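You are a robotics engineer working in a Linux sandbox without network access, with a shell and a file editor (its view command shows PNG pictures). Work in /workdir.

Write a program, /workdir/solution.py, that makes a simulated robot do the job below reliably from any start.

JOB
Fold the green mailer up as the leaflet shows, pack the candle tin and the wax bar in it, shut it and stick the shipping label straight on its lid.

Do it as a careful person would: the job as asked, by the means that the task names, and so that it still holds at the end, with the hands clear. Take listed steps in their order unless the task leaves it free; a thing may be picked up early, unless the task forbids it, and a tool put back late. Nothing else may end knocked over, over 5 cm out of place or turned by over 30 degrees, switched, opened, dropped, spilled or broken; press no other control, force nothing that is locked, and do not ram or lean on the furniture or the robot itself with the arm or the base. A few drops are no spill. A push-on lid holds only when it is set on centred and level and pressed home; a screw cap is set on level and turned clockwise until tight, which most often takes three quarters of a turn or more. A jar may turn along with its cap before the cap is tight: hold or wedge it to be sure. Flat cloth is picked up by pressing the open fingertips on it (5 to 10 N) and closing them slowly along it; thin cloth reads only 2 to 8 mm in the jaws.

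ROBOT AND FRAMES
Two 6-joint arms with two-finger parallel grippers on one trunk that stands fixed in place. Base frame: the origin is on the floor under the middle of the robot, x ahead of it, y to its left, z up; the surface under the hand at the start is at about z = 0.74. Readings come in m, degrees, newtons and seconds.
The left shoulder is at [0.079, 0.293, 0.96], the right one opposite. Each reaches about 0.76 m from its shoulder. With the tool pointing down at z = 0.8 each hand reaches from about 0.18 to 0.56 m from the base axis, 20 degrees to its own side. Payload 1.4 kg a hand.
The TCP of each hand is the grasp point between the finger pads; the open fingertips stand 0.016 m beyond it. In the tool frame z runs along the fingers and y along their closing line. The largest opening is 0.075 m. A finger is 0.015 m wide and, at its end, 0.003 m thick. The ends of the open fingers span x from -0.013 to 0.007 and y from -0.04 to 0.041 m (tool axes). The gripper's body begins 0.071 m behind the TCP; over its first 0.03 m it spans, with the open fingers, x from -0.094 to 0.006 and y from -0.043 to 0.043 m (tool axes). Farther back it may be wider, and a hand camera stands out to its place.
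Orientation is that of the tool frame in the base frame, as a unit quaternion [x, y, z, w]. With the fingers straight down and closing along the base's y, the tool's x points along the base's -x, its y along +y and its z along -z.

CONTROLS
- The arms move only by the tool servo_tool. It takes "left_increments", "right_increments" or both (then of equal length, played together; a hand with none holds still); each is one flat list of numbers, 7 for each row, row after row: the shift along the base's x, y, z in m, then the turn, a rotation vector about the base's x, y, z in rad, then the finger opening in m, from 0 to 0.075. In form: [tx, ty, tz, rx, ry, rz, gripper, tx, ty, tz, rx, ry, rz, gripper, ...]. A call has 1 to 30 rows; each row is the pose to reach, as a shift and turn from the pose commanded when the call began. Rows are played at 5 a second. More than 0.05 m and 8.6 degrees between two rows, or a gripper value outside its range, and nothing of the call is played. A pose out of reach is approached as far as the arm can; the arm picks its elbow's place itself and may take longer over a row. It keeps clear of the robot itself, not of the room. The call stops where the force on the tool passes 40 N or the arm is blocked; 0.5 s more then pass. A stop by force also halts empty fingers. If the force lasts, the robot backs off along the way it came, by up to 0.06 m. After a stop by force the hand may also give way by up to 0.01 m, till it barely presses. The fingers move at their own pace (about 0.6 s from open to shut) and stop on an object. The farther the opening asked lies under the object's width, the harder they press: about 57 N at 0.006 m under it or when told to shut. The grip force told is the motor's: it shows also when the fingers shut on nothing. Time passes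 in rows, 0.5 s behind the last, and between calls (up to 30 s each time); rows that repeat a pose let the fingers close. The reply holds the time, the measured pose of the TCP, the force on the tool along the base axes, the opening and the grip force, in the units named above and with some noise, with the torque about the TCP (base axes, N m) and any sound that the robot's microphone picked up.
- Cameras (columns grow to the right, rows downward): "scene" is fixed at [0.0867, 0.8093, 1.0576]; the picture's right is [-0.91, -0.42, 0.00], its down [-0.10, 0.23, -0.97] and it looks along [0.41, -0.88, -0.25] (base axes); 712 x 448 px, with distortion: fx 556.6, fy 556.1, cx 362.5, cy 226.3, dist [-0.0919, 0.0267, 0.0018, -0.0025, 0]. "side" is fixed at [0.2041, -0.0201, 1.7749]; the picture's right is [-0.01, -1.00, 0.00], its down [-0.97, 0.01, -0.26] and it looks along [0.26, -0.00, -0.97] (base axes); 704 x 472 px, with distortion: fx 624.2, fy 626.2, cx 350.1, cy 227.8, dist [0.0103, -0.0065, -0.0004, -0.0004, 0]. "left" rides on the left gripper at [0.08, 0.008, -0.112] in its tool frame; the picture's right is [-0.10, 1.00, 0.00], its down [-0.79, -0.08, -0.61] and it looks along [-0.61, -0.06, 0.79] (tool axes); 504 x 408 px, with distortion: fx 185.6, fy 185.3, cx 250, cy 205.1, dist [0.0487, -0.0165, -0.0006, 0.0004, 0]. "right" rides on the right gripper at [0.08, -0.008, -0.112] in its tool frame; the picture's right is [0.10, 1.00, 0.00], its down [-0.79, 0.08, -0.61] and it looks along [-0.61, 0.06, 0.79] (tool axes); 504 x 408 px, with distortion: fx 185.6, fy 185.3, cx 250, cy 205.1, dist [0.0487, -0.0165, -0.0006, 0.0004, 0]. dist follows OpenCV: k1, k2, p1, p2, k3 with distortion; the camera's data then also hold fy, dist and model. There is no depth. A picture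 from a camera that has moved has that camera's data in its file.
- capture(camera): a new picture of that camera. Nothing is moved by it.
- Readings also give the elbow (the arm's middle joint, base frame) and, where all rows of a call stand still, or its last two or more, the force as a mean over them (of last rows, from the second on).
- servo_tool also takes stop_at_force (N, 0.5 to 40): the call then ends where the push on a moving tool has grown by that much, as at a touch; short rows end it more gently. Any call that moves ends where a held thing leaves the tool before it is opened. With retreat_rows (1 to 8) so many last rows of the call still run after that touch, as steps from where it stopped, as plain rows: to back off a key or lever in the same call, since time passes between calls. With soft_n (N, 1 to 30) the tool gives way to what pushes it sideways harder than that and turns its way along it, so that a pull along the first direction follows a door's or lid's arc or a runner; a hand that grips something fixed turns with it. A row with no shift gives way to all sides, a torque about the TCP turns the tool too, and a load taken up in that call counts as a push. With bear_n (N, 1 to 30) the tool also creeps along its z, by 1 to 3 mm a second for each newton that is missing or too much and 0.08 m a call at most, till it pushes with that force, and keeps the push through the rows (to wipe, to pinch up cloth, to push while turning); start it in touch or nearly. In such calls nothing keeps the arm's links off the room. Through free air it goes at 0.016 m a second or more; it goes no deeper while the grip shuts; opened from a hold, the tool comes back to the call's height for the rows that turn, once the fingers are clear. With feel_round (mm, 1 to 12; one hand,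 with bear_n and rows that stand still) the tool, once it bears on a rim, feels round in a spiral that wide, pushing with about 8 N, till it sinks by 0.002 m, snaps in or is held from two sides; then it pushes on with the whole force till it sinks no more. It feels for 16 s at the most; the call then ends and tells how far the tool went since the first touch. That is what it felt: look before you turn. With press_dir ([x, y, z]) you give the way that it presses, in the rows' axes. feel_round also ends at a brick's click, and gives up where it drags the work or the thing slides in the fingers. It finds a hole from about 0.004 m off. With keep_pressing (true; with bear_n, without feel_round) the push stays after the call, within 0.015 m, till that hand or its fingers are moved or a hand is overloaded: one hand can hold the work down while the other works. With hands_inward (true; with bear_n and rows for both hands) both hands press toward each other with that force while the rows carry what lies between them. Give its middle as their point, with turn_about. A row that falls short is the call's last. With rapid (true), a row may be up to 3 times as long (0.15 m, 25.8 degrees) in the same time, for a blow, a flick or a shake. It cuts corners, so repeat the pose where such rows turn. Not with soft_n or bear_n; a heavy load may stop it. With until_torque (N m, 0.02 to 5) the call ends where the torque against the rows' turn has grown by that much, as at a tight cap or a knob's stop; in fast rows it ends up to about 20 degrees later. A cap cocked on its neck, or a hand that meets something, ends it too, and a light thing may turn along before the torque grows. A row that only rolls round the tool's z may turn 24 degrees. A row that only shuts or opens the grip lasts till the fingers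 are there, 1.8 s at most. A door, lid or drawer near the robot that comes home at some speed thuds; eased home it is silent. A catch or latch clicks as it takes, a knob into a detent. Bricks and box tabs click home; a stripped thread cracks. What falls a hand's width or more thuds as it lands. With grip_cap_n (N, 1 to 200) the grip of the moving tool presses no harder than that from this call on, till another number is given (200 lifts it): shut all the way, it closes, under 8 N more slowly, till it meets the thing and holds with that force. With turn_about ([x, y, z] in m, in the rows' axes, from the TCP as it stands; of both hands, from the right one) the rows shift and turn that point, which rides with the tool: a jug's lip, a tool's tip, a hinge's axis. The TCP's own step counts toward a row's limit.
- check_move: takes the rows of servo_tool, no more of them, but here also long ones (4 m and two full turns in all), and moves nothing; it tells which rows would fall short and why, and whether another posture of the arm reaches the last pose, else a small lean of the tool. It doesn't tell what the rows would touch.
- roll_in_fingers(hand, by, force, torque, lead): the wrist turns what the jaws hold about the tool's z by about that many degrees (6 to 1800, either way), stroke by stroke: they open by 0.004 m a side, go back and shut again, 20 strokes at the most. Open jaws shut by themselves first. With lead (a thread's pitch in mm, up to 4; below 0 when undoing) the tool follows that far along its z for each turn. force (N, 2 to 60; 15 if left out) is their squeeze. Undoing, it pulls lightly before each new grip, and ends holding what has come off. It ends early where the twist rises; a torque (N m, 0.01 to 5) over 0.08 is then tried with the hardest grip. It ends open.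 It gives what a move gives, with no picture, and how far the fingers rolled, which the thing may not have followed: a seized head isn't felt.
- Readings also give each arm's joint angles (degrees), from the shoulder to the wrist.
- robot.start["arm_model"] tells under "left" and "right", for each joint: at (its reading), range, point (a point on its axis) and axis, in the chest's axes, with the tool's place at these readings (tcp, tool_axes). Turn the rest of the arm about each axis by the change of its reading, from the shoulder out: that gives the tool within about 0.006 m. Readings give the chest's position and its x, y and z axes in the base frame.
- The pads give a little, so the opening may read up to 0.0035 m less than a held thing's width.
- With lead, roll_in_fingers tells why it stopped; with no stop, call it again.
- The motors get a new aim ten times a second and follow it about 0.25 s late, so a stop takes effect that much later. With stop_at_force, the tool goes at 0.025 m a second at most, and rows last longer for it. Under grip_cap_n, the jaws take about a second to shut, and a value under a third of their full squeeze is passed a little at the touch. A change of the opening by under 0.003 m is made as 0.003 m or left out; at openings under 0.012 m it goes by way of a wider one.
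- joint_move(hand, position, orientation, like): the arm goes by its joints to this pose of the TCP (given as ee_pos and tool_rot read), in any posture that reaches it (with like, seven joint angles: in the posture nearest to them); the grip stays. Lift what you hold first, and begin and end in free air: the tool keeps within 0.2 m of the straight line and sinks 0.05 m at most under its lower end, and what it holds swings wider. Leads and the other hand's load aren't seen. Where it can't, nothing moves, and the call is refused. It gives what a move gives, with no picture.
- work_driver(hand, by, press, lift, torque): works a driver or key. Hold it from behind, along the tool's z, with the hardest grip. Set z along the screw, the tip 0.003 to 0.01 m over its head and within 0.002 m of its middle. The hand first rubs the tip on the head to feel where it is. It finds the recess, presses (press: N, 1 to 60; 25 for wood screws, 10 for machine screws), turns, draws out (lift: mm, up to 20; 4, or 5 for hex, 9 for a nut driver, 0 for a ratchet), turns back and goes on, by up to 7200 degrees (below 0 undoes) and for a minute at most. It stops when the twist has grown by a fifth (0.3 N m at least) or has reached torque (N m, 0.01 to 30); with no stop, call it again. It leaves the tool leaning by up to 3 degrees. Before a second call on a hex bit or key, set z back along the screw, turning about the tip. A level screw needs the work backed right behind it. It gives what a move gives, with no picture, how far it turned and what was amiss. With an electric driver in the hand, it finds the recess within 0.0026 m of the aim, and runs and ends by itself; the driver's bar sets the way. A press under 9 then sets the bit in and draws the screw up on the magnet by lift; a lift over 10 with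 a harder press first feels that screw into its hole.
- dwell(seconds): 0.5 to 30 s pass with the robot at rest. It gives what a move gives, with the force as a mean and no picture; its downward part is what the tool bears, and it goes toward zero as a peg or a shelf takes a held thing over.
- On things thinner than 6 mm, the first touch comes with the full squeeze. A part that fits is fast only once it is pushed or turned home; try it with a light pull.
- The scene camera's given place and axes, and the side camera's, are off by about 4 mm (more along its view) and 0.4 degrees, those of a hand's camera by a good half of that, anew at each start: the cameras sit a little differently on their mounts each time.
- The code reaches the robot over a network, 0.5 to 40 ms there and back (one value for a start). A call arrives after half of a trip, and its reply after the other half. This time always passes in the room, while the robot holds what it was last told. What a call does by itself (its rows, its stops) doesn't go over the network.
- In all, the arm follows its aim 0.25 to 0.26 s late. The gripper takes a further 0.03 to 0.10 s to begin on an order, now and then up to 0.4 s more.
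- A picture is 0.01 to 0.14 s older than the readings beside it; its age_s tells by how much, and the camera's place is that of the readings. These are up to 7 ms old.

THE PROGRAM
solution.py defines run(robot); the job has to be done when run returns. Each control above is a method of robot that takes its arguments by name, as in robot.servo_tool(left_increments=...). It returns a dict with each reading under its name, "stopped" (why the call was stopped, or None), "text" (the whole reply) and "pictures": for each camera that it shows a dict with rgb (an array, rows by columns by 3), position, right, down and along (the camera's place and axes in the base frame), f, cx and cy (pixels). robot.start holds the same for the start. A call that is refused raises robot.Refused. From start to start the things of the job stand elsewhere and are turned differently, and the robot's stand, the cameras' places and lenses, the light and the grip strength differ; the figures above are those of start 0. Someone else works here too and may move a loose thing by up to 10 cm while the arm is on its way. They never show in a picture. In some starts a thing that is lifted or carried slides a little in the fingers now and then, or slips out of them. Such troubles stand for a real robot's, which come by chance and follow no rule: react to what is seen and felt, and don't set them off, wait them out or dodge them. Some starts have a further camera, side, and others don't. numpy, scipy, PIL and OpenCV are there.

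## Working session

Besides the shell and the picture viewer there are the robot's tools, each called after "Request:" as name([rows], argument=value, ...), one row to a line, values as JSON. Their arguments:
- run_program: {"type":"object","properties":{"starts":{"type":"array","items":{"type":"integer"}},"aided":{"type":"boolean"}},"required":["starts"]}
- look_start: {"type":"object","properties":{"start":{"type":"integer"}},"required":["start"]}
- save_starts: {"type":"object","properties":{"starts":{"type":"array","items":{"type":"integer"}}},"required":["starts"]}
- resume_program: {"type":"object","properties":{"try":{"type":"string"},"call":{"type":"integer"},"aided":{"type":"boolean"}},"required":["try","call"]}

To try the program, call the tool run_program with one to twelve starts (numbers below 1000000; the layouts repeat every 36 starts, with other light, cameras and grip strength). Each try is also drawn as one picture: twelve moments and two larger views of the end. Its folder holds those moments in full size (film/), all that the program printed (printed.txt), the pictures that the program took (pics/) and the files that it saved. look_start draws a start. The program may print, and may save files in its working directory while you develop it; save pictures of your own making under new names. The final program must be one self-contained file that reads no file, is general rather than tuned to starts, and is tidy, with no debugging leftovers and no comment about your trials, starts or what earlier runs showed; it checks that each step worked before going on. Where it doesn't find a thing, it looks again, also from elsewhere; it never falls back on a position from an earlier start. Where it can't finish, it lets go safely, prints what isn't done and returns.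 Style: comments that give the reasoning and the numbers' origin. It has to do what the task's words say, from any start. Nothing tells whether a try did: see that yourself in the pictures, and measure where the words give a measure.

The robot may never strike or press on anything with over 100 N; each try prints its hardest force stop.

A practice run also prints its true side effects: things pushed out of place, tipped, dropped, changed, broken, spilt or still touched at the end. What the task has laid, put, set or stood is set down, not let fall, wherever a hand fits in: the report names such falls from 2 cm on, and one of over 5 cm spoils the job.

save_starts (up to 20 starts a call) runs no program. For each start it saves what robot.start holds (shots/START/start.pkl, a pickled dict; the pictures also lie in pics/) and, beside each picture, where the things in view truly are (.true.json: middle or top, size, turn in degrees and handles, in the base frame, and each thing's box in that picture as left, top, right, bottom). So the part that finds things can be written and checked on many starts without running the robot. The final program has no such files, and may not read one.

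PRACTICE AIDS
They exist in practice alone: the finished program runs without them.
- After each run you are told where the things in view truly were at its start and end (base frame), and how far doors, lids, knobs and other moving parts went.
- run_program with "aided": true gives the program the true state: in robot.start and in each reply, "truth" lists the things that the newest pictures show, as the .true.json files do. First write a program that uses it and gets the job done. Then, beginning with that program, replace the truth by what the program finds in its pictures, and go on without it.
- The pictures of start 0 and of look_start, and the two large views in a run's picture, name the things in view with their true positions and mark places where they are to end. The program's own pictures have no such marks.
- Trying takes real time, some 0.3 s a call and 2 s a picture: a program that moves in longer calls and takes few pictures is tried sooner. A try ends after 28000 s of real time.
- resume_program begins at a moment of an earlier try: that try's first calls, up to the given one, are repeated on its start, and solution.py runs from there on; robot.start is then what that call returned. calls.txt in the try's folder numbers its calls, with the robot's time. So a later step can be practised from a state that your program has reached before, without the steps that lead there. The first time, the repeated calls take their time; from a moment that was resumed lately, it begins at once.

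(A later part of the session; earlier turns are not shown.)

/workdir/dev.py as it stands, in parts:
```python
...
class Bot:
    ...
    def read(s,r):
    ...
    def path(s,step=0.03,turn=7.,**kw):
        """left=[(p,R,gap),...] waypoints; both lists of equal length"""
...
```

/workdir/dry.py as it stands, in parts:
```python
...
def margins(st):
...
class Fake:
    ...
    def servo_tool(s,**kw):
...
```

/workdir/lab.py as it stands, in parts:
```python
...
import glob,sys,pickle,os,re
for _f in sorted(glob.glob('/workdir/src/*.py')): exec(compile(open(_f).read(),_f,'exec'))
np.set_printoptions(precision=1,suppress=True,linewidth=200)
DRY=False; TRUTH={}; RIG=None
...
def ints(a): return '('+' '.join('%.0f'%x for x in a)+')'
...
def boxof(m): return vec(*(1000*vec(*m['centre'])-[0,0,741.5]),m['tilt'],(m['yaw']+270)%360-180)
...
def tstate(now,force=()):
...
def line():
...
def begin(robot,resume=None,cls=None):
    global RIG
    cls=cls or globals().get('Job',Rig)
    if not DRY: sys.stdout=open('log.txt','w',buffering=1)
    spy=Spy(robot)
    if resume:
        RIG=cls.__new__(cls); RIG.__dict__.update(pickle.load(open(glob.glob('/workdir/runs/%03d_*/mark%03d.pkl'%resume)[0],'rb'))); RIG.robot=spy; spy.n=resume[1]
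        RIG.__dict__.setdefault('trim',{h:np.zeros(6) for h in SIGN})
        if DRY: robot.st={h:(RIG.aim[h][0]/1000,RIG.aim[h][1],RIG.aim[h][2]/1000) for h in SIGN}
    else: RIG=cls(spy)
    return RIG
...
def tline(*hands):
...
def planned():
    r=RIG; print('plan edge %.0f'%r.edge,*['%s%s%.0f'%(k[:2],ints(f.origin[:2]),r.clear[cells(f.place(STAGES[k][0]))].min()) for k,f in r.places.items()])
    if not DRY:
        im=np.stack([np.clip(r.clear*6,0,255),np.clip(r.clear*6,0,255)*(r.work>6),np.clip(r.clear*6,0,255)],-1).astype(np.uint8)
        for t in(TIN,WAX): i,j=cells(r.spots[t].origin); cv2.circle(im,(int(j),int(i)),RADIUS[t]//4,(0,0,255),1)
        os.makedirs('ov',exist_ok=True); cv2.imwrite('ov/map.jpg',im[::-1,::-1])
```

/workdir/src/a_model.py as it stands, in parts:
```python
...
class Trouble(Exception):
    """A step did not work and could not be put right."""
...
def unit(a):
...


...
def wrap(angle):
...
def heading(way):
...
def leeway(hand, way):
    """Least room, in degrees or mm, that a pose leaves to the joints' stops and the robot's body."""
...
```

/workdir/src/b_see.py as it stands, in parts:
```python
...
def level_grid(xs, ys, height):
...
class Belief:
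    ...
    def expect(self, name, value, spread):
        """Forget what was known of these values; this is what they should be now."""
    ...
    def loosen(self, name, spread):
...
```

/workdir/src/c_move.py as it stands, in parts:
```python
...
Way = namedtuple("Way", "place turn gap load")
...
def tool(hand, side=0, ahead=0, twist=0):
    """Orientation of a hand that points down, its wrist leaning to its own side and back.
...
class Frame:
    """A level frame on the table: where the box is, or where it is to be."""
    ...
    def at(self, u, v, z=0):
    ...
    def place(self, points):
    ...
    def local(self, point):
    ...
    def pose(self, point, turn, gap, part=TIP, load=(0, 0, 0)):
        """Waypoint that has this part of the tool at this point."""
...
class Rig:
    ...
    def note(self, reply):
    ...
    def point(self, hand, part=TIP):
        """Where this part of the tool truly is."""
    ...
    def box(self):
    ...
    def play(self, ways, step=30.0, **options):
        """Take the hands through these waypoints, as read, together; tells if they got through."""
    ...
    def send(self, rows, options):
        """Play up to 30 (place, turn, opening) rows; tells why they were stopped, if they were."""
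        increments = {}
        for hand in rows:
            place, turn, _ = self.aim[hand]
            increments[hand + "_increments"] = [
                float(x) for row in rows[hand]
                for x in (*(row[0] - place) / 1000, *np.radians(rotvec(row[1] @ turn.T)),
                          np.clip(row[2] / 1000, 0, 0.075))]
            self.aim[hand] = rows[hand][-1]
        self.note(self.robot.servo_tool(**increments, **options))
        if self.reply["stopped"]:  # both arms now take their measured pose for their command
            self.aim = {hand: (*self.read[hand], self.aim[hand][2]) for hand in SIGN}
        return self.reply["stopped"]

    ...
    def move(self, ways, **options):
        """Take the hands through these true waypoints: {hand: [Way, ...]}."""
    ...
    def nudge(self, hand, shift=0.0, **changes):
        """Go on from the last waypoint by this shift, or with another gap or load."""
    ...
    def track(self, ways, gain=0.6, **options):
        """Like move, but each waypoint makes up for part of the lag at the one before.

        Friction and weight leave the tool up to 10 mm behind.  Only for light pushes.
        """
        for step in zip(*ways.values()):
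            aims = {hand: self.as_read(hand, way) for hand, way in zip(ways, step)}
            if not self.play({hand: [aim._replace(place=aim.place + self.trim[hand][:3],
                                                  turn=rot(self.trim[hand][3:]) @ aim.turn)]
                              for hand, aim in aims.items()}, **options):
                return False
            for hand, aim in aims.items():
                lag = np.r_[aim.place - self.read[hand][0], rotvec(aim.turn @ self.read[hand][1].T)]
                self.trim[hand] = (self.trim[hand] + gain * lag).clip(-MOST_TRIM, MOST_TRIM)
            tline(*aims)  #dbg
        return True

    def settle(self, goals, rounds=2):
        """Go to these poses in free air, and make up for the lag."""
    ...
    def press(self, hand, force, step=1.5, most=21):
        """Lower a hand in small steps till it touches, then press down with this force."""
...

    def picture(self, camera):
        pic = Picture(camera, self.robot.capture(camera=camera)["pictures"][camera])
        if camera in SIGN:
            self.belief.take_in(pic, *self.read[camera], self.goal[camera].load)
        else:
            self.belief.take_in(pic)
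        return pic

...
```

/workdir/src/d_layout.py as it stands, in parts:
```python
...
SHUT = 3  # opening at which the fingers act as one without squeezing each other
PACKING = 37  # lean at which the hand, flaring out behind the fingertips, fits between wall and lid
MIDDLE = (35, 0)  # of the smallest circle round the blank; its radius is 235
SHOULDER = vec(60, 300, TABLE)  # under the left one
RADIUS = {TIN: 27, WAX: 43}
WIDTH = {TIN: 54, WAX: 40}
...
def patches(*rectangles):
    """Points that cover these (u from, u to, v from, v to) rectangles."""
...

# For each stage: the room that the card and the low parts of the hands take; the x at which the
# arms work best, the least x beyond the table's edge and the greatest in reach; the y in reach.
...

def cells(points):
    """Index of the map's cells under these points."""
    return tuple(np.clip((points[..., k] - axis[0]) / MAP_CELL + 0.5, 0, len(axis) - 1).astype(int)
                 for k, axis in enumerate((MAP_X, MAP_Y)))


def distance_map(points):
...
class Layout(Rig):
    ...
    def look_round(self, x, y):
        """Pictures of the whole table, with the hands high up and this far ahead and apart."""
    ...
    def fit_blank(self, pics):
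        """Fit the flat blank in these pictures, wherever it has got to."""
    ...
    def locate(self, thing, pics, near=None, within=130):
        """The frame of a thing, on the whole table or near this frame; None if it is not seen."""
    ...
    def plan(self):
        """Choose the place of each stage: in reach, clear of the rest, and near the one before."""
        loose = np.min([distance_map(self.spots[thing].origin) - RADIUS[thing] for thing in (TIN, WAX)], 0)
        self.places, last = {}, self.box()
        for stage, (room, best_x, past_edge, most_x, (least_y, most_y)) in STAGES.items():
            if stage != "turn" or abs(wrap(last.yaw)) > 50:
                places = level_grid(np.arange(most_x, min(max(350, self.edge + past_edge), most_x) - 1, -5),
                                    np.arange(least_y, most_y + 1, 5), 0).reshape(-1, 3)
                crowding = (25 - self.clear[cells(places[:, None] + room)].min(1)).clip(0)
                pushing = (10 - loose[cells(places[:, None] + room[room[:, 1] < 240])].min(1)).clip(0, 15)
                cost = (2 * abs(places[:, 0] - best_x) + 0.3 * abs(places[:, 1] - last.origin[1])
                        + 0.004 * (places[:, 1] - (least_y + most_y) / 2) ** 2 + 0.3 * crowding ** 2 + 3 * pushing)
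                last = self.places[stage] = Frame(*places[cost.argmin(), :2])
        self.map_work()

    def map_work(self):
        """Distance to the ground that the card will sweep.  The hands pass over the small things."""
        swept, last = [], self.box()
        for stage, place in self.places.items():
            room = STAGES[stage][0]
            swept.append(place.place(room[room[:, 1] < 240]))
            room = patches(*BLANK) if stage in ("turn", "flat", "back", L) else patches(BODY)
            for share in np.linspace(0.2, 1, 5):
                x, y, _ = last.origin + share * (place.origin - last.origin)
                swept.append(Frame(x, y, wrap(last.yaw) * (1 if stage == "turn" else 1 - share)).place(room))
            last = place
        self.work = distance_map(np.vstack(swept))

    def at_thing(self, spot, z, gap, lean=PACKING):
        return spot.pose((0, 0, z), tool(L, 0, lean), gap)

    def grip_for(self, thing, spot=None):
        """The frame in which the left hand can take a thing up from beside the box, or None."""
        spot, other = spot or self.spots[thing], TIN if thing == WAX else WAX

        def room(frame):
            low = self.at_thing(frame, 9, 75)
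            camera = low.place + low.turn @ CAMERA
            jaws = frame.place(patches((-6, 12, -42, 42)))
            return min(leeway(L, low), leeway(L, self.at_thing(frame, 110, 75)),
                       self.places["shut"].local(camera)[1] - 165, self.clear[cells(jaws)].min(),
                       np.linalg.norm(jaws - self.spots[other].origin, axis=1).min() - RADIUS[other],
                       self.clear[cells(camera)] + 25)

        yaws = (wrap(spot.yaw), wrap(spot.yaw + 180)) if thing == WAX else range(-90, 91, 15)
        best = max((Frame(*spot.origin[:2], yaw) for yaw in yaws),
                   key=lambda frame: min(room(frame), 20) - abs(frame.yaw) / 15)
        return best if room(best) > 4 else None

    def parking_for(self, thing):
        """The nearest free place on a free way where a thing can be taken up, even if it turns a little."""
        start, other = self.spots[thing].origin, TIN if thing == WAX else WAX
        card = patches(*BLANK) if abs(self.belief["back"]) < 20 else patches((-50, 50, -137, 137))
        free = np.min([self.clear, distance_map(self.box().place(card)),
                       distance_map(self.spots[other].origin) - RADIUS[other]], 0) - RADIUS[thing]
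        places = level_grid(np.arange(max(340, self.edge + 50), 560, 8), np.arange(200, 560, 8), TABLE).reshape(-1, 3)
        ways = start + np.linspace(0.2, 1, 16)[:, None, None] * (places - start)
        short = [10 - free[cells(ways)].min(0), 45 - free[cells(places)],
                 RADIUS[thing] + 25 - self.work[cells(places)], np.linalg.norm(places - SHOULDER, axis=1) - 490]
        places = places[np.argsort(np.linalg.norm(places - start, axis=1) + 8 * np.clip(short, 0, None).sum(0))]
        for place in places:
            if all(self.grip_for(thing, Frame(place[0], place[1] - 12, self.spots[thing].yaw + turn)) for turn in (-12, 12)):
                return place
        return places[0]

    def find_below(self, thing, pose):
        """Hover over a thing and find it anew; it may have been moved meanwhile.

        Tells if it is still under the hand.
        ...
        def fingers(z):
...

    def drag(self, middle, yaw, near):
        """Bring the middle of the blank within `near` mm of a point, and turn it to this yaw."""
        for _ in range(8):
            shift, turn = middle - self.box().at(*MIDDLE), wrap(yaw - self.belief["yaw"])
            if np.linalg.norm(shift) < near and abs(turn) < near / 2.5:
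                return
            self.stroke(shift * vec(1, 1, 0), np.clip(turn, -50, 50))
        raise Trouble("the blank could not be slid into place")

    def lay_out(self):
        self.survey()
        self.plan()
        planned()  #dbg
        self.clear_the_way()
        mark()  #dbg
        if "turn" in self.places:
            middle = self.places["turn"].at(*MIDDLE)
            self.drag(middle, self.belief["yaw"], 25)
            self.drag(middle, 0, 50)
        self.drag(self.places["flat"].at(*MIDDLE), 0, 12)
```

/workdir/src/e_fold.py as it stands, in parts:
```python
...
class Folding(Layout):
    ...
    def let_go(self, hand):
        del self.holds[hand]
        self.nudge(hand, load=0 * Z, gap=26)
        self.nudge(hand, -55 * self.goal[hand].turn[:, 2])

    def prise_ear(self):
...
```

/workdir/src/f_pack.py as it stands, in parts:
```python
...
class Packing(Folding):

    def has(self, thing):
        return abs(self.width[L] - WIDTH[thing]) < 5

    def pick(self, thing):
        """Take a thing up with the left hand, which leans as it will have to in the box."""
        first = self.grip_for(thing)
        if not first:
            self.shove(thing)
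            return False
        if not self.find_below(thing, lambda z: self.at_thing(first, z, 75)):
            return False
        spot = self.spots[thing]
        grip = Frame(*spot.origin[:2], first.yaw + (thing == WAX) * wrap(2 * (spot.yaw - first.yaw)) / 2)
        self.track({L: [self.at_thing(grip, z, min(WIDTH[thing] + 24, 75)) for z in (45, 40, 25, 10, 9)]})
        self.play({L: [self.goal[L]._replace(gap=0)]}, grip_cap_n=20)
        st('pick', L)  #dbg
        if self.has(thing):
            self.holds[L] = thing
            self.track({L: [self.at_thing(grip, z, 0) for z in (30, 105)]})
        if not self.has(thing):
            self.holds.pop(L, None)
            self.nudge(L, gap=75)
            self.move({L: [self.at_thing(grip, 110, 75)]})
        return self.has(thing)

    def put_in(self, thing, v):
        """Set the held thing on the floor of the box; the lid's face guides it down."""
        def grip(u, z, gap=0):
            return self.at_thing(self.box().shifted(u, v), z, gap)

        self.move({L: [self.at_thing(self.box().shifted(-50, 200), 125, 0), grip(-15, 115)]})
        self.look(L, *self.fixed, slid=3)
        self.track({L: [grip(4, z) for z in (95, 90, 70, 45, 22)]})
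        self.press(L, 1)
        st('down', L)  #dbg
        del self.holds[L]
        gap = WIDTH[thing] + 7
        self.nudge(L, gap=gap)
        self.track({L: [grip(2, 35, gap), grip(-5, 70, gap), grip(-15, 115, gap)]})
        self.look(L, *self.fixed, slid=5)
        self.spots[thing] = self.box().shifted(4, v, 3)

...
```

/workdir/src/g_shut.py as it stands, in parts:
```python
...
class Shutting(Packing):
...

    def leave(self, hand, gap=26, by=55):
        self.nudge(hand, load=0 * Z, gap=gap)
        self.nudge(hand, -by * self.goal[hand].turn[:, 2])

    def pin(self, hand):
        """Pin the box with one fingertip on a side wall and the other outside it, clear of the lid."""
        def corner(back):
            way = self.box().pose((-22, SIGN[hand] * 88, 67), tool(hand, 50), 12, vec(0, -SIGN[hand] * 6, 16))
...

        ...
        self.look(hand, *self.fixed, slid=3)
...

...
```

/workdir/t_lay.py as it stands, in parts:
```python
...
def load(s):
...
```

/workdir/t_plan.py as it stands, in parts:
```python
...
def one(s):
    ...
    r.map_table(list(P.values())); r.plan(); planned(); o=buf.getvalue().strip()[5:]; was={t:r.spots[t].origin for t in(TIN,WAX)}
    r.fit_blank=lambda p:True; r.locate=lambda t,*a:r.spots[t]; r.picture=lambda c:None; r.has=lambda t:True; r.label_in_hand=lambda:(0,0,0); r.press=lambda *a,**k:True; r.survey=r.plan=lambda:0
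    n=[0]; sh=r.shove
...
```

```bash
cd /workdir && python3 - <<'E'
d=open('src/d_layout.py').read()
i=d.index('    def at_thing'); j=d.index('    def drag(')
new='''    def at_thing(self, spot, z, gap, lean=PACKING):
        return spot.pose((0, 0, z), tool(L, 0, lean), gap)

    def grip_for(self, thing, spot, packing=True):
        """(frame, lean) with which the left hand can take a thing up at this spot, or None.

        For packing the lean is given, and the jaws must be square to the wax.  Just to move it,
        they may be askew by less than the angle of friction.
        """
        other, standing = TIN if thing == WAX else WAX, packing or self.belief["back"] > 20

        def room(frame, lean):
            low = self.at_thing(frame, 9, 75, lean)
            camera, jaws = low.place + low.turn @ CAMERA, frame.place(patches((-6, 12, -42, 42)))
            parts = np.vstack([jaws] + [camera * vec(1, 1, 0) + TABLE * Z] * (lean > 40))
            return min(leeway(L, low), leeway(L, self.at_thing(frame, 100, 75, lean)),
                       self.places["shut"].local(camera)[1] - 165 if standing else 99,
                       self.clear[cells(jaws)].min(), self.clear[cells(camera)] + 25,
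                       np.linalg.norm(parts - self.spots[other].origin, axis=1).min() - RADIUS[other])

        skews = [0] if packing else range(-32, 33, 8)
        turns = ([(spot.yaw + end + skew, abs(skew)) for end in (0, 180) for skew in skews] if thing == WAX
                 else [(yaw, 0) for yaw in range(-90, 91, 15)])
        grips = [(Frame(*spot.origin[:2], wrap(yaw)), lean, skew + abs(wrap(yaw)) / 10 + lean / 5)
                 for yaw, skew in turns for lean in ([PACKING] if packing else (20, 33, 45))]
        best = max(grips, key=lambda grip: 8 * min(room(*grip[:2]), 10) - grip[2])[:2]
        return best if room(*best) > 4 else None

    def parking_for(self, thing):
        """The nearest free place, out of the card's way, from where a thing can be packed."""
        start, other = self.spots[thing].origin, TIN if thing == WAX else WAX
        places = level_grid(np.arange(max(350, self.edge + 55), 600, 8), np.arange(180, 560, 8), TABLE).reshape(-1, 3)
        short = [RADIUS[thing] + 35 - self.clear[cells(places)], RADIUS[thing] + 25 - self.work[cells(places)],
                 115 - np.linalg.norm(places - self.spots[other].origin, axis=1),
                 RADIUS[thing] + 15 - distance_map(self.box().place(patches(*BLANK)))[cells(places)] + 99 * (self.belief["back"] < -20)]
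        for x, y, _ in places[np.argsort(np.linalg.norm(places - start, axis=1) + 8 * np.clip(short, 0, None).sum(0))]:
            if self.grip_for(thing, Frame(x + 15, y - 15)):
                return Frame(x, y)
        raise Trouble(f"there is no free place for the {thing}")

    def search(self, thing):
        for x, y in ((300, 330), (400, 250), (280, 200)):
            spot = self.locate(thing, self.look_round(x, y))
            if spot:
                return spot
        raise Trouble(f"the {thing} cannot be seen")

    def find_below(self, thing, frame, lean):
        """Hover over a thing and find it anew, as it may have been moved; tells if it is still there."""
        self.move({L: [self.at_thing(frame, z, 75, lean) for z in (110, 70)]})
        was, pics = self.spots[thing], [self.picture(L)]
        spot = self.locate(thing, pics, was, 24) or self.locate(thing, pics + [*map(self.picture, self.fixed)], was)
        if not spot:
            self.nudge(L, 100 * Z)
            spot = self.search(thing)
        self.spots[thing] = spot
        return np.linalg.norm(spot.origin - was.origin) < 18 and abs(wrap(2 * (spot.yaw - was.yaw))) < 30

    def has(self, thing):
        """Askew, the wax reads wider than it is."""
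        return -5 < self.width[L] - WIDTH[thing] < (14 if thing == WAX else 5)

    def take_up(self, thing, frame, lean):
        """Grip a thing with the left hand and lift it a little; tells if it came along."""
        was = self.spots[thing]
        if not self.find_below(thing, frame, lean):
            return False
        frame = Frame(*self.spots[thing].origin[:2], frame.yaw + wrap(2 * (self.spots[thing].yaw - was.yaw)) / 2)
        self.track({L: [self.at_thing(frame, z, 75, lean) for z in (45, 40, 25, 11, 10)]})
        self.play({L: [self.goal[L]._replace(gap=0)]}, grip_cap_n=20)
        if self.has(thing):
            self.holds[L] = thing
            self.track({L: [self.at_thing(frame, z, 0, lean) for z in (22, 40)]})
        if not self.has(thing):
            self.holds.pop(L, None)
            self.leave(L, 75)
        return L in self.holds

    def shove(self, thing):
        """Set a thing down where it is out of the way and handy."""
        grip = self.grip_for(thing, self.spots[thing], packing=False)
        if not grip:
            raise Trouble(f"the {thing} is out of reach")
        if self.take_up(thing, *grip):
            goal, lean = self.parking_for(thing), grip[1]
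            self.move({L: [self.at_thing(goal, 42, 0, lean)]})
            self.track({L: [self.at_thing(goal, z, 0, lean) for z in (30, 18, 10)]})
            del self.holds[L]
            self.nudge(L, gap=75)
            self.spots[thing] = goal
            self.nudge(L, 45 * Z)
            self.find_below(thing, goal, lean)

    def clear_the_way(self):
        """Move the tin and the wax if the card would meet them or the hand could not pack them."""
        for _ in range(6):
            amiss = [thing for thing in (TIN, WAX) if not self.grip_for(thing, self.spots[thing])
                     or self.work[cells(self.spots[thing].origin)] < RADIUS[thing] + 5]
            if amiss:
                self.shove(max(amiss, key=lambda thing: bool(self.grip_for(thing, self.spots[thing], False))))

    def finger_spots(self, shift, turn):
        """Two spots on the blank, far apart and abreast, that stay over the table during a stroke."""
        def places(pair, share):
            middle = self.box().at(*MIDDLE)
            return middle + share * shift + (self.box().place(pair) - middle) @ rot(share * turn * Z).T

        def cost(pair):
            least_x = min(places(pair, share)[:, 0].min() for share in (0, 1))
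            return abs(heading(places(pair, 0.5)[0] - places(pair, 0.5)[1]) - 90) + 2 * max(0, self.edge + 20 - least_x)

        pairs = [((0, 125), (0, -125)), ((78, 108), (-78, -108)), ((-78, 108), (78, -108)), ((-82, 0), (155, 0))]
        return dict(zip(SIGN, min((np.c_[pair[::way], (0, 0)] for pair in pairs for way in (1, -1)), key=cost)))

    def stroke(self, shift, turn):
        """Slide and turn the flat blank with two fingertips.

        The hands stand nearly upright, since a leaning finger that is pushed tip first jams.
        """
        def finger(hand, z):
            x, y, _ = self.box().place(spots[hand])
            return Frame(x, y).pose((0, 0, z), tool(hand, 10, np.interp(x, (420, 560), (0, 18)), 30), SHUT)

        was, spots = self.box(), self.finger_spots(shift, turn)
        high = max(self.point(hand)[2] for hand in SIGN) > TABLE + 90
        self.move({hand: [finger(hand, z) for z in (120, 45)[not high:]] for hand in SIGN})
        self.belief.loosen("box", vec(2, 2, 0, 0, 0, 1))
        self.fit_blank([self.picture(camera) for camera in (*self.fixed, L, R)])
        if np.linalg.norm(self.box().origin - was.origin) > 20:
            return
        self.settle({hand: finger(hand, 9) for hand in SIGN}, 1)
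        for hand in SIGN:
            self.press(hand, 6)
        middle, ways = self.box().at(*MIDDLE), {}
        steps = 2 + int((np.linalg.norm(shift) + 2.5 * abs(turn)) / 20)
        for hand in SIGN:
            start, arm, ways[hand] = self.goal[hand], self.point(hand) - middle, []
            for share in np.minimum(np.arange(1, steps + 2) / steps, 1):
                swung = rot(share * turn * Z) @ arm
                ways[hand].append(start._replace(place=start.place + share * shift + swung - arm, load=start.load
                                                 + 4 * unit(shift + np.radians(turn) * np.cross(Z, swung))))
        self.slide(ways, 11)
        self.play({hand: [Way(*self.read[hand], SHUT, 0 * Z)] for hand in SIGN})
        self.play({hand: [self.goal[hand]._replace(place=self.goal[hand].place + 40 * Z)] for hand in SIGN})
        yaw = wrap(self.belief["yaw"] + turn)
        origin = middle + shift - rot(yaw * Z) @ vec(*MIDDLE, 0)
        self.belief.expect("box", (*origin, 0, 0, yaw), (8, 8, 0.3, 0.2, 0.2, 3))
        self.fit_blank([self.picture(camera) for camera in (*self.fixed, L, R)])

'''
d=d[:i]+new+d[j:]
d=d.replace('''                 RADIUS[thing] + 15 - distance_map(self.box().place(patches(*BLANK)))[cells(places)] + 99 * (self.belief["back"] < -20)]''','''                 RADIUS[thing] + 15 - distance_map(self.box().place(patches(*BLANK)))[cells(places)]]''')
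d=d.replace('SHOULDER = vec(60, 300, TABLE)  # under the left one\n','')
i=d.index('# For each stage'); j=d.index('def cells')
d=d[:i]+'''# For each stage: the room that the card and the low parts of the hands take; the x that suits the
# arms best; the x and y that they reach; how far beyond the table's edge the middle of the floor
# has to be; and a yaw that keeps the right hand's camera off the robot's body.
Stage = namedtuple("Stage", "room best xs ys past_edge yaw", defaults=[0])
BODY = (-112, 200, -137, 137)
BLANK = [BODY, (200, 257, -78, 78), (-49, 49, -228, 228)]
DISC = patches((-235, 235, -235, 235))
STAGES = {
    "turn": Stage(DISC[np.linalg.norm(DISC, axis=1) < 237] + vec(*MIDDLE, 0), 430, (380, 480), (-60, 110), 90),
    "flat": Stage(patches(*BLANK, (-105, 50, -300, 0)), 385, (360, 460), (-60, 110), 92, 5),
    "back": Stage(patches(*BLANK, (110, 255, 50, 230)), 360, (350, 410), (-60, 110), 68),
    L: Stage(patches(BODY, (-60, 110, -290, 340)), 380, (360, 405), (-60, 110), 60),
    R: Stage(patches(BODY, (-60, 110, -340, 0)), 375, (360, 405), (-40, 140), 60),
    "stand": Stage(patches((-112, 200, -200, 137)), 360, (360, 400), (20, 140), 55),
    "shut": Stage(patches((-112, 125, -137, 210)), 450, (430, 460), (-30, 30), 60),
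}


'''+d[j:]
i=d.index('        for stage, (room, best_x'); j=d.index('        self.map_work()')
d=d[:i]+'''        for name, stage in STAGES.items():
            if name != "turn" or abs(wrap(last.yaw)) > 50:
                least_x = np.clip(self.edge + stage.past_edge, *stage.xs)
                places = level_grid(np.arange(stage.xs[1], least_x - 1, -5), np.arange(*stage.ys, 5), 0).reshape(-1, 3)
                room = stage.room @ rot(stage.yaw * Z).T
                crowding = (20 - self.clear[cells(places[:, None] + room)].min(1)).clip(0)
                pushing = (10 - loose[cells(places[:, None] + room[room[:, 1] < 240])].min(1)).clip(0, 15)
                cost = (2 * abs(places[:, 0] - stage.best) + 0.3 * abs(places[:, 1] - last.origin[1])
                        + 0.004 * (places[:, 1] - np.mean(stage.ys)) ** 2 + 0.3 * crowding ** 2 + 3 * pushing)
                last = self.places[name] = Frame(*places[cost.argmin(), :2], stage.yaw)
'''+d[j:]
d=d.replace('room = STAGES[stage][0]','room = STAGES[stage].room')
d=d.replace('''wrap(last.yaw) * (1 if stage == "turn" else 1 - share)).place(room))''','''last.yaw + (stage != "turn") * share * wrap(place.yaw - last.yaw)).place(room))''')
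d=d.replace('self.drag(self.places["flat"].at(*MIDDLE), 0, 12)','self.drag(self.places["flat"].at(*MIDDLE), self.places["flat"].yaw, 12)')
open('src/d_layout.py','w').write(d)

c=open('src/c_move.py').read()
c=c.replace('''            tline(*aims)  #dbg
''','')
c=c.replace('''        self.note(self.robot.servo_tool(**increments, **options))
''','''        self.note(self.robot.servo_tool(**increments, **options))
        trace(*rows)  #dbg
''')
c=c.replace('''    def picture(self, camera):''','''    def slide(self, ways, force):
        """Take pressing fingertips along level ways, as read, so that they keep reading this force."""
        trim = {hand: np.zeros(3) for hand in ways}
        for step in zip(*ways.values()):
            if not self.play({hand: [way._replace(place=way.place + trim[hand])] for hand, way in zip(ways, step)}, 10):
                return
            for hand, way in zip(ways, step):
                lag = 0.5 * (way.place - self.read[hand][0])
                trim[hand] = (trim[hand] + (*lag[:2], np.clip((self.force[hand][2] - force) / 8, -1.5, 2))).clip(-18, 18)

    def leave(self, hand, gap=26, by=55):
        """Open a hand and draw it back along its fingers."""
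        self.nudge(hand, load=0 * Z, gap=gap)
        self.nudge(hand, -by * self.goal[hand].turn[:, 2])

    def picture(self, camera):''')
open('src/c_move.py','w').write(c)
g=open('src/g_shut.py').read()
i=g.index('    def leave('); j=g.index('    def pin(')
open('src/g_shut.py','w').write(g[:i]+g[j:])
e=open('src/e_fold.py').read()
e=e.replace('''        self.nudge(hand, load=0 * Z, gap=26)
        self.nudge(hand, -55 * self.goal[hand].turn[:, 2])
''','''        self.leave(hand)
''')
open('src/e_fold.py','w').write(e)
f=open('src/f_pack.py').read()
i=f.index('    def has('); j=f.index('    def put_in')
f=f[:i]+'''    def pick(self, thing):
        """Take a thing up with the left hand, which leans as it will have to in the box."""
        grip = self.grip_for(thing, self.spots[thing])
        if not grip:
            self.shove(thing)
        elif self.take_up(thing, *grip):
            self.nudge(L, 70 * Z)
        return L in self.holds

'''+f[j:]
open('src/f_pack.py','w').write(f)
import re,glob
for n in glob.glob('src/*.py'):
    s=open(n).read(); s=re.sub(r"^ *st\(.*#dbg\n","",s,flags=re.M); open(n,'w').write(s)
l=open('lab.py').read()
l=l.replace("glob.glob('/workdir/runs/%03d_*/mark%03d.pkl'%resume)[0]","glob.glob('/workdir/runs/%03d_start%d/mark%03d.pkl'%resume)[0]").replace('spy.n=resume[1]','spy.n=resume[2]').replace('STAGES[k][0]','STAGES[k].room')
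l+='''
def trace(*hands):
    if DRY: return
    r=RIG; m=r.robot.now.get('green mailer'); f=r.box(); o=[]
    if m: b=boxof(m); f=Frame(b[0],b[1],b[4])
    for h in SIGN:
        if h in hands or r.goal[h].load.any() or h in r.holds:
            o.append('%s%s~%sF%sg%.0f'%(h[0].upper() if h in hands else h[0],ints(f.local(r.point(h))),ints(r.goal[h].place-r.read[h][0]),ints(r.force[h]),r.width[h]))
    print('t',r.robot.n,line(),*o,'|',tstate(r.robot.now))
'''
open('lab.py','w').write(l)
t=open('t_plan.py').read().replace('r.has=lambda t:True;','r.has=lambda t:True; r.slide=lambda w,f:r.play(w);')
open('t_plan.py','w').write(t)
E
cat > lg.sh <<'E'
#!/bin/bash
# lg.sh run start [from to [hand]] : events (no range) or trace of calls from..to
f=$(ls -d /workdir/runs/$(printf %03d $1)_start$2*/log.txt | tail -1)
if [ -z "$3" ]; then grep -v '^t \|fit_blank\|^MARK' $f; else awk -v a=$3 -v b=$4 '($2+0>=a && $2+0<=b && $1!="MARK")' $f | grep -v fit_blank; fi | sed 's/  */ /g; s/-0\([ )]\)/0\1/g; s/ | *$//; s/force on tool passed its limit at/F/; s/^t //' | cut -c1-${CUT:-150}
E
python3 - <<'E'
import sys; sys.path.insert(0,'/workdir')
from lab import *
import dry
far=(np.array([.35,.45,1.0]),np.diag([-1.,1,-1]),0.03)
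for x,yaw in((360,-4),(360,0),(360,5),(378,0)):
  f=Frame(x,-42,yaw); w=f.pose(vec(-78.5,-142,6),tool(R,45)@rot(-3*Y),24,vec(0,-12,16))
  print(x,yaw,{k:round(v) for k,v in dry.margins({'left':far,'right':(w.place/1000,w.turn,.024)})[0].items()},leeway(R,w))
E
python3 t_plan.py f "range(36)" 2>&1 | sed 's/ fl(/ (/; s/) *[-0-9]* [a-z][a-z](/|/g' 
```

```text
360 -4 {'jl': 4, 'jr': 29, 'arm': 573, 'bl': 187, 'br': -5, 'tl': 307, 'tr': 27} 7.013834214750261
360 0 {'jl': 4, 'jr': 35, 'arm': 577, 'bl': 187, 'br': 11, 'tl': 307, 'tr': 27} 22.41468456301635
360 5 {'jl': 4, 'jr': 42, 'arm': 581, 'bl': 187, 'br': 31, 'tl': 307, 'tr': 27} 42.927995057098485
378 0 {'jl': 4, 'jr': 39, 'arm': 578, 'bl': 187, 'br': 29, 'tl': 307, 'tr': 27} 40.41468456301635
0 edge 236 (385 -15|360 -15|360 -15|375 95|360 95|450 25)116 shoves 0 (20, 70) 
1 edge 288 (385 -15|360 -15|380 -15|375 -30|360 40|450 25)156 shoves 1 c(321 145)>(350 292) (20, 70) 
2 edge 336 (430 45|405 -20|400 40|400 90|395 85|450 15)120 shoves 1 w(546 280)>(575 300) (20, 70) 
3 edge 200 (365 105|360 65|360 105|365 135|360 115|450 25)24 shoves 1 w(567 325)>(566 364) (25, 70) stroke:-3br
4 edge 284 (385 -35|360 -15|380 20|375 65|360 65|450 25)120 shoves 1 w(467 167)>(462 324) (15, 70) 
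5 edge 248 (360 95|360 105|360 70|360 65|360 135|455 25)-58 shoves 1 w(517 379)>(518 404) (20, 70) find_below:-2bl take_up:-2bl pick:-2bl
6 edge 240 (385 25|360 25|380 25|375 70|360 35|450 -30)104 shoves 2 c(416 229)>(414 316) w(512 225)>(534 324) (45, 54) take_label:-9br
7 edge 192 (360 105|360 60|380 105|380 135|360 115|450 25)52 shoves 2 c(512 335)>(542 348) w(416 380)>(414 412) (45, 62) 
8 edge 232 (385 20|360 -50|380 10|375 55|360 40|450 -30)80 shoves 2 c(459 214)>(462 300) w(654 278)>(598 276) (45, 54) 
9 edge 348 tu(440 25)20 (440 25|410 25|405 25|405 25|400 40|450 25)96 shoves 1 w(709 394)>(595 396) (20, 70) stroke:-25jr <lambda>:-20jr steer:-1jl raise_back:-1jl
10 edge 340 (435 105|410 60|400 105|405 135|395 115|450 25)60 shoves 0 (20, 70) steer:-7jl raise_back:-10jr latch:-5jr
11 edge 248 (385 -15|360 -15|380 -10|375 5|360 20|450 20)105 shoves 2 c(528 185)>(558 284) w(439 279)>(438 300) (40, 50) take_label:-7br
12 edge 332 (425 60|400 60|395 60|395 60|390 60|450 25)137 shoves 1 w(643 379)>(595 428) (20, 70) stroke:-4jr
13 edge 332 tu(430 40)18 (425 40|400 -10|395 -10|395 10|390 40|450 5)54 shoves 1 w(571 271)>(563 332) (15, 70) stroke:-40jr <lambda>:-35jr
14 edge 236 (360 70|355 60|380 80|375 130|360 115|450 25)52 shoves 2 c(378 300)>(374 364) w(522 187)>(534 364) (20, 66) 
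15 edge 244 (385 -5|360 -5|380 -5|375 35|360 40|450 25)104 shoves 0 (25, 70) 
16 edge 340 (435 -15|410 -15|400 -15|400 5|395 20|450 20)196 shoves 1 w(482 201)>(547 300) (20, 70) 
17 edge 236 (370 -40|360 -15|380 -15|375 30|360 40|450 25)116 shoves 1 w(452 159)>(478 308) (20, 70) 
18 edge 340 tu(430 -15)34 (435 -15|410 -15|400 -15|400 10|395 40|450 25)152 shoves 0 (20, 70) stroke:-12jr <lambda>:-6jr
19 edge 200 (360 -35|350 -45|380 -10|375 45|360 45|450 -10)20 shoves 1 w(308 245)>(350 292) (45, 62) take_label:-11br
20 edge 340 (435 65|410 60|400 60|400 110|395 65|450 -5)108 shoves 1 c(532 243)>(523 348) (45, 70) steer:-7jl raise_back:-10jr
21 edge 352 (445 60|410 45|405 45|405 45|400 45|450 25)69 shoves 0 (20, 70) steer:-4jl raise_back:-5jr
22 edge 292 tu(430 -15)40 (385 -10|360 -10|380 -10|375 0|360 20|450 20)160 shoves 2 c(447 192)>(446 284) w(591 188)>(590 300) (20, 70) stroke:-29jl <lambda>:-24jl
23 edge 332 (425 60|400 60|395 60|395 95|390 95|450 25)148 shoves 1 w(410 361)>(395 388) (20, 70) 
24 edge 244 (360 35|360 65|360 105|360 80|360 105|450 25)4 shoves 0 (20, 70) 
25 edge 288 (385 -60|360 -55|380 -60|375 10|360 30|450 -30)108 shoves 1 w(414 225)>(398 252) (45, 66) 
26 edge 196 (375 105|360 60|360 105|360 135|360 100|450 25)60 shoves 1 w(411 292)>(446 412) (20, 70) 
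27 edge 340 (435 60|410 10|400 10|400 10|395 70|450 25)37 shoves 0 (20, 70) 
28 edge 288 (385 -15|360 -15|380 -15|375 10|360 40|450 25)164 shoves 1 w(644 167)>(598 300) (20, 70) 
29 edge 192 (370 -35|350 -55|380 80|375 125|360 60|450 -10)32 shoves 1 c(387 238)>(374 364) (45, 70) 
30 edge 292 (385 60|360 60|360 60|360 60|360 100|450 25)8 shoves 0 (20, 70) 
31 edge 292 (385 10|360 -25|380 20|375 70|360 60|450 -10)121 shoves 2 c(453 238)>(454 308) w(627 271)>(598 276) (45, 70) 
32 edge 352 (445 25|410 25|405 25|405 25|400 80|450 25)30 shoves 2 c(432 306)>(415 324) w(681 177)>(599 332) (20, 70) steer:-1jl raise_back:-1jl
33 edge 280 (385 60|360 60|380 60|375 60|360 60|450 25)104 shoves 0 (20, 70) 
34 edge 292 (385 60|360 60|380 60|375 60|360 60|450 25)64 shoves 0 (20, 70) stroke:-2jr
35 edge 348 (440 -15|410 -15|405 -15|405 10|400 40|450 25)208 shoves 2 c(451 144)>(451 292) w(645 107)>(595 300) (20, 70) 
```

```bash
cd /workdir; ls; wc -l src/*.py lab.py solution.py; cat solution.py
```

```text
__pycache__
armfit.py
armfit2.py
cfit.py
cfit0.py
crops.py
dev.py
dry.py
exp_a.py
exp_b.py
exp_c.py
geo.py
ident.py
kin.py
kin0.py
lab.py
last.sh
lay.py
laymap.py
lg.sh
mont.py
pics
pnp0.py
replay.py
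resid.py
runs
shots
show.sh
solution.py
spheres.pkl
src
start0
summ.py
t_cal.py
t_col.py
t_crop.py
t_edge.py
t_find.py
t_fric.py
t_lab.py
t_lay.py
t_map.py
t_plan.py
t_range.py
t_see.py
t_stiff.py
t_top.py
t_wood.py
tips.py
v
  206 src/a_model.py
  357 src/b_see.py
  194 src/c_move.py
  305 src/d_layout.py
  289 src/e_fold.py
   41 src/f_pack.py
  112 src/g_shut.py
  102 src/h_label.py
  142 lab.py
    7 solution.py
 1755 total
import sys; sys.path.insert(0,'/workdir')
from lab import *
def run(robot):
    r=begin(robot)
    def job():
        r.lay_out(); mark(); r.fold(); r.pack(); r.close(); r.label()
    guard(job)
```

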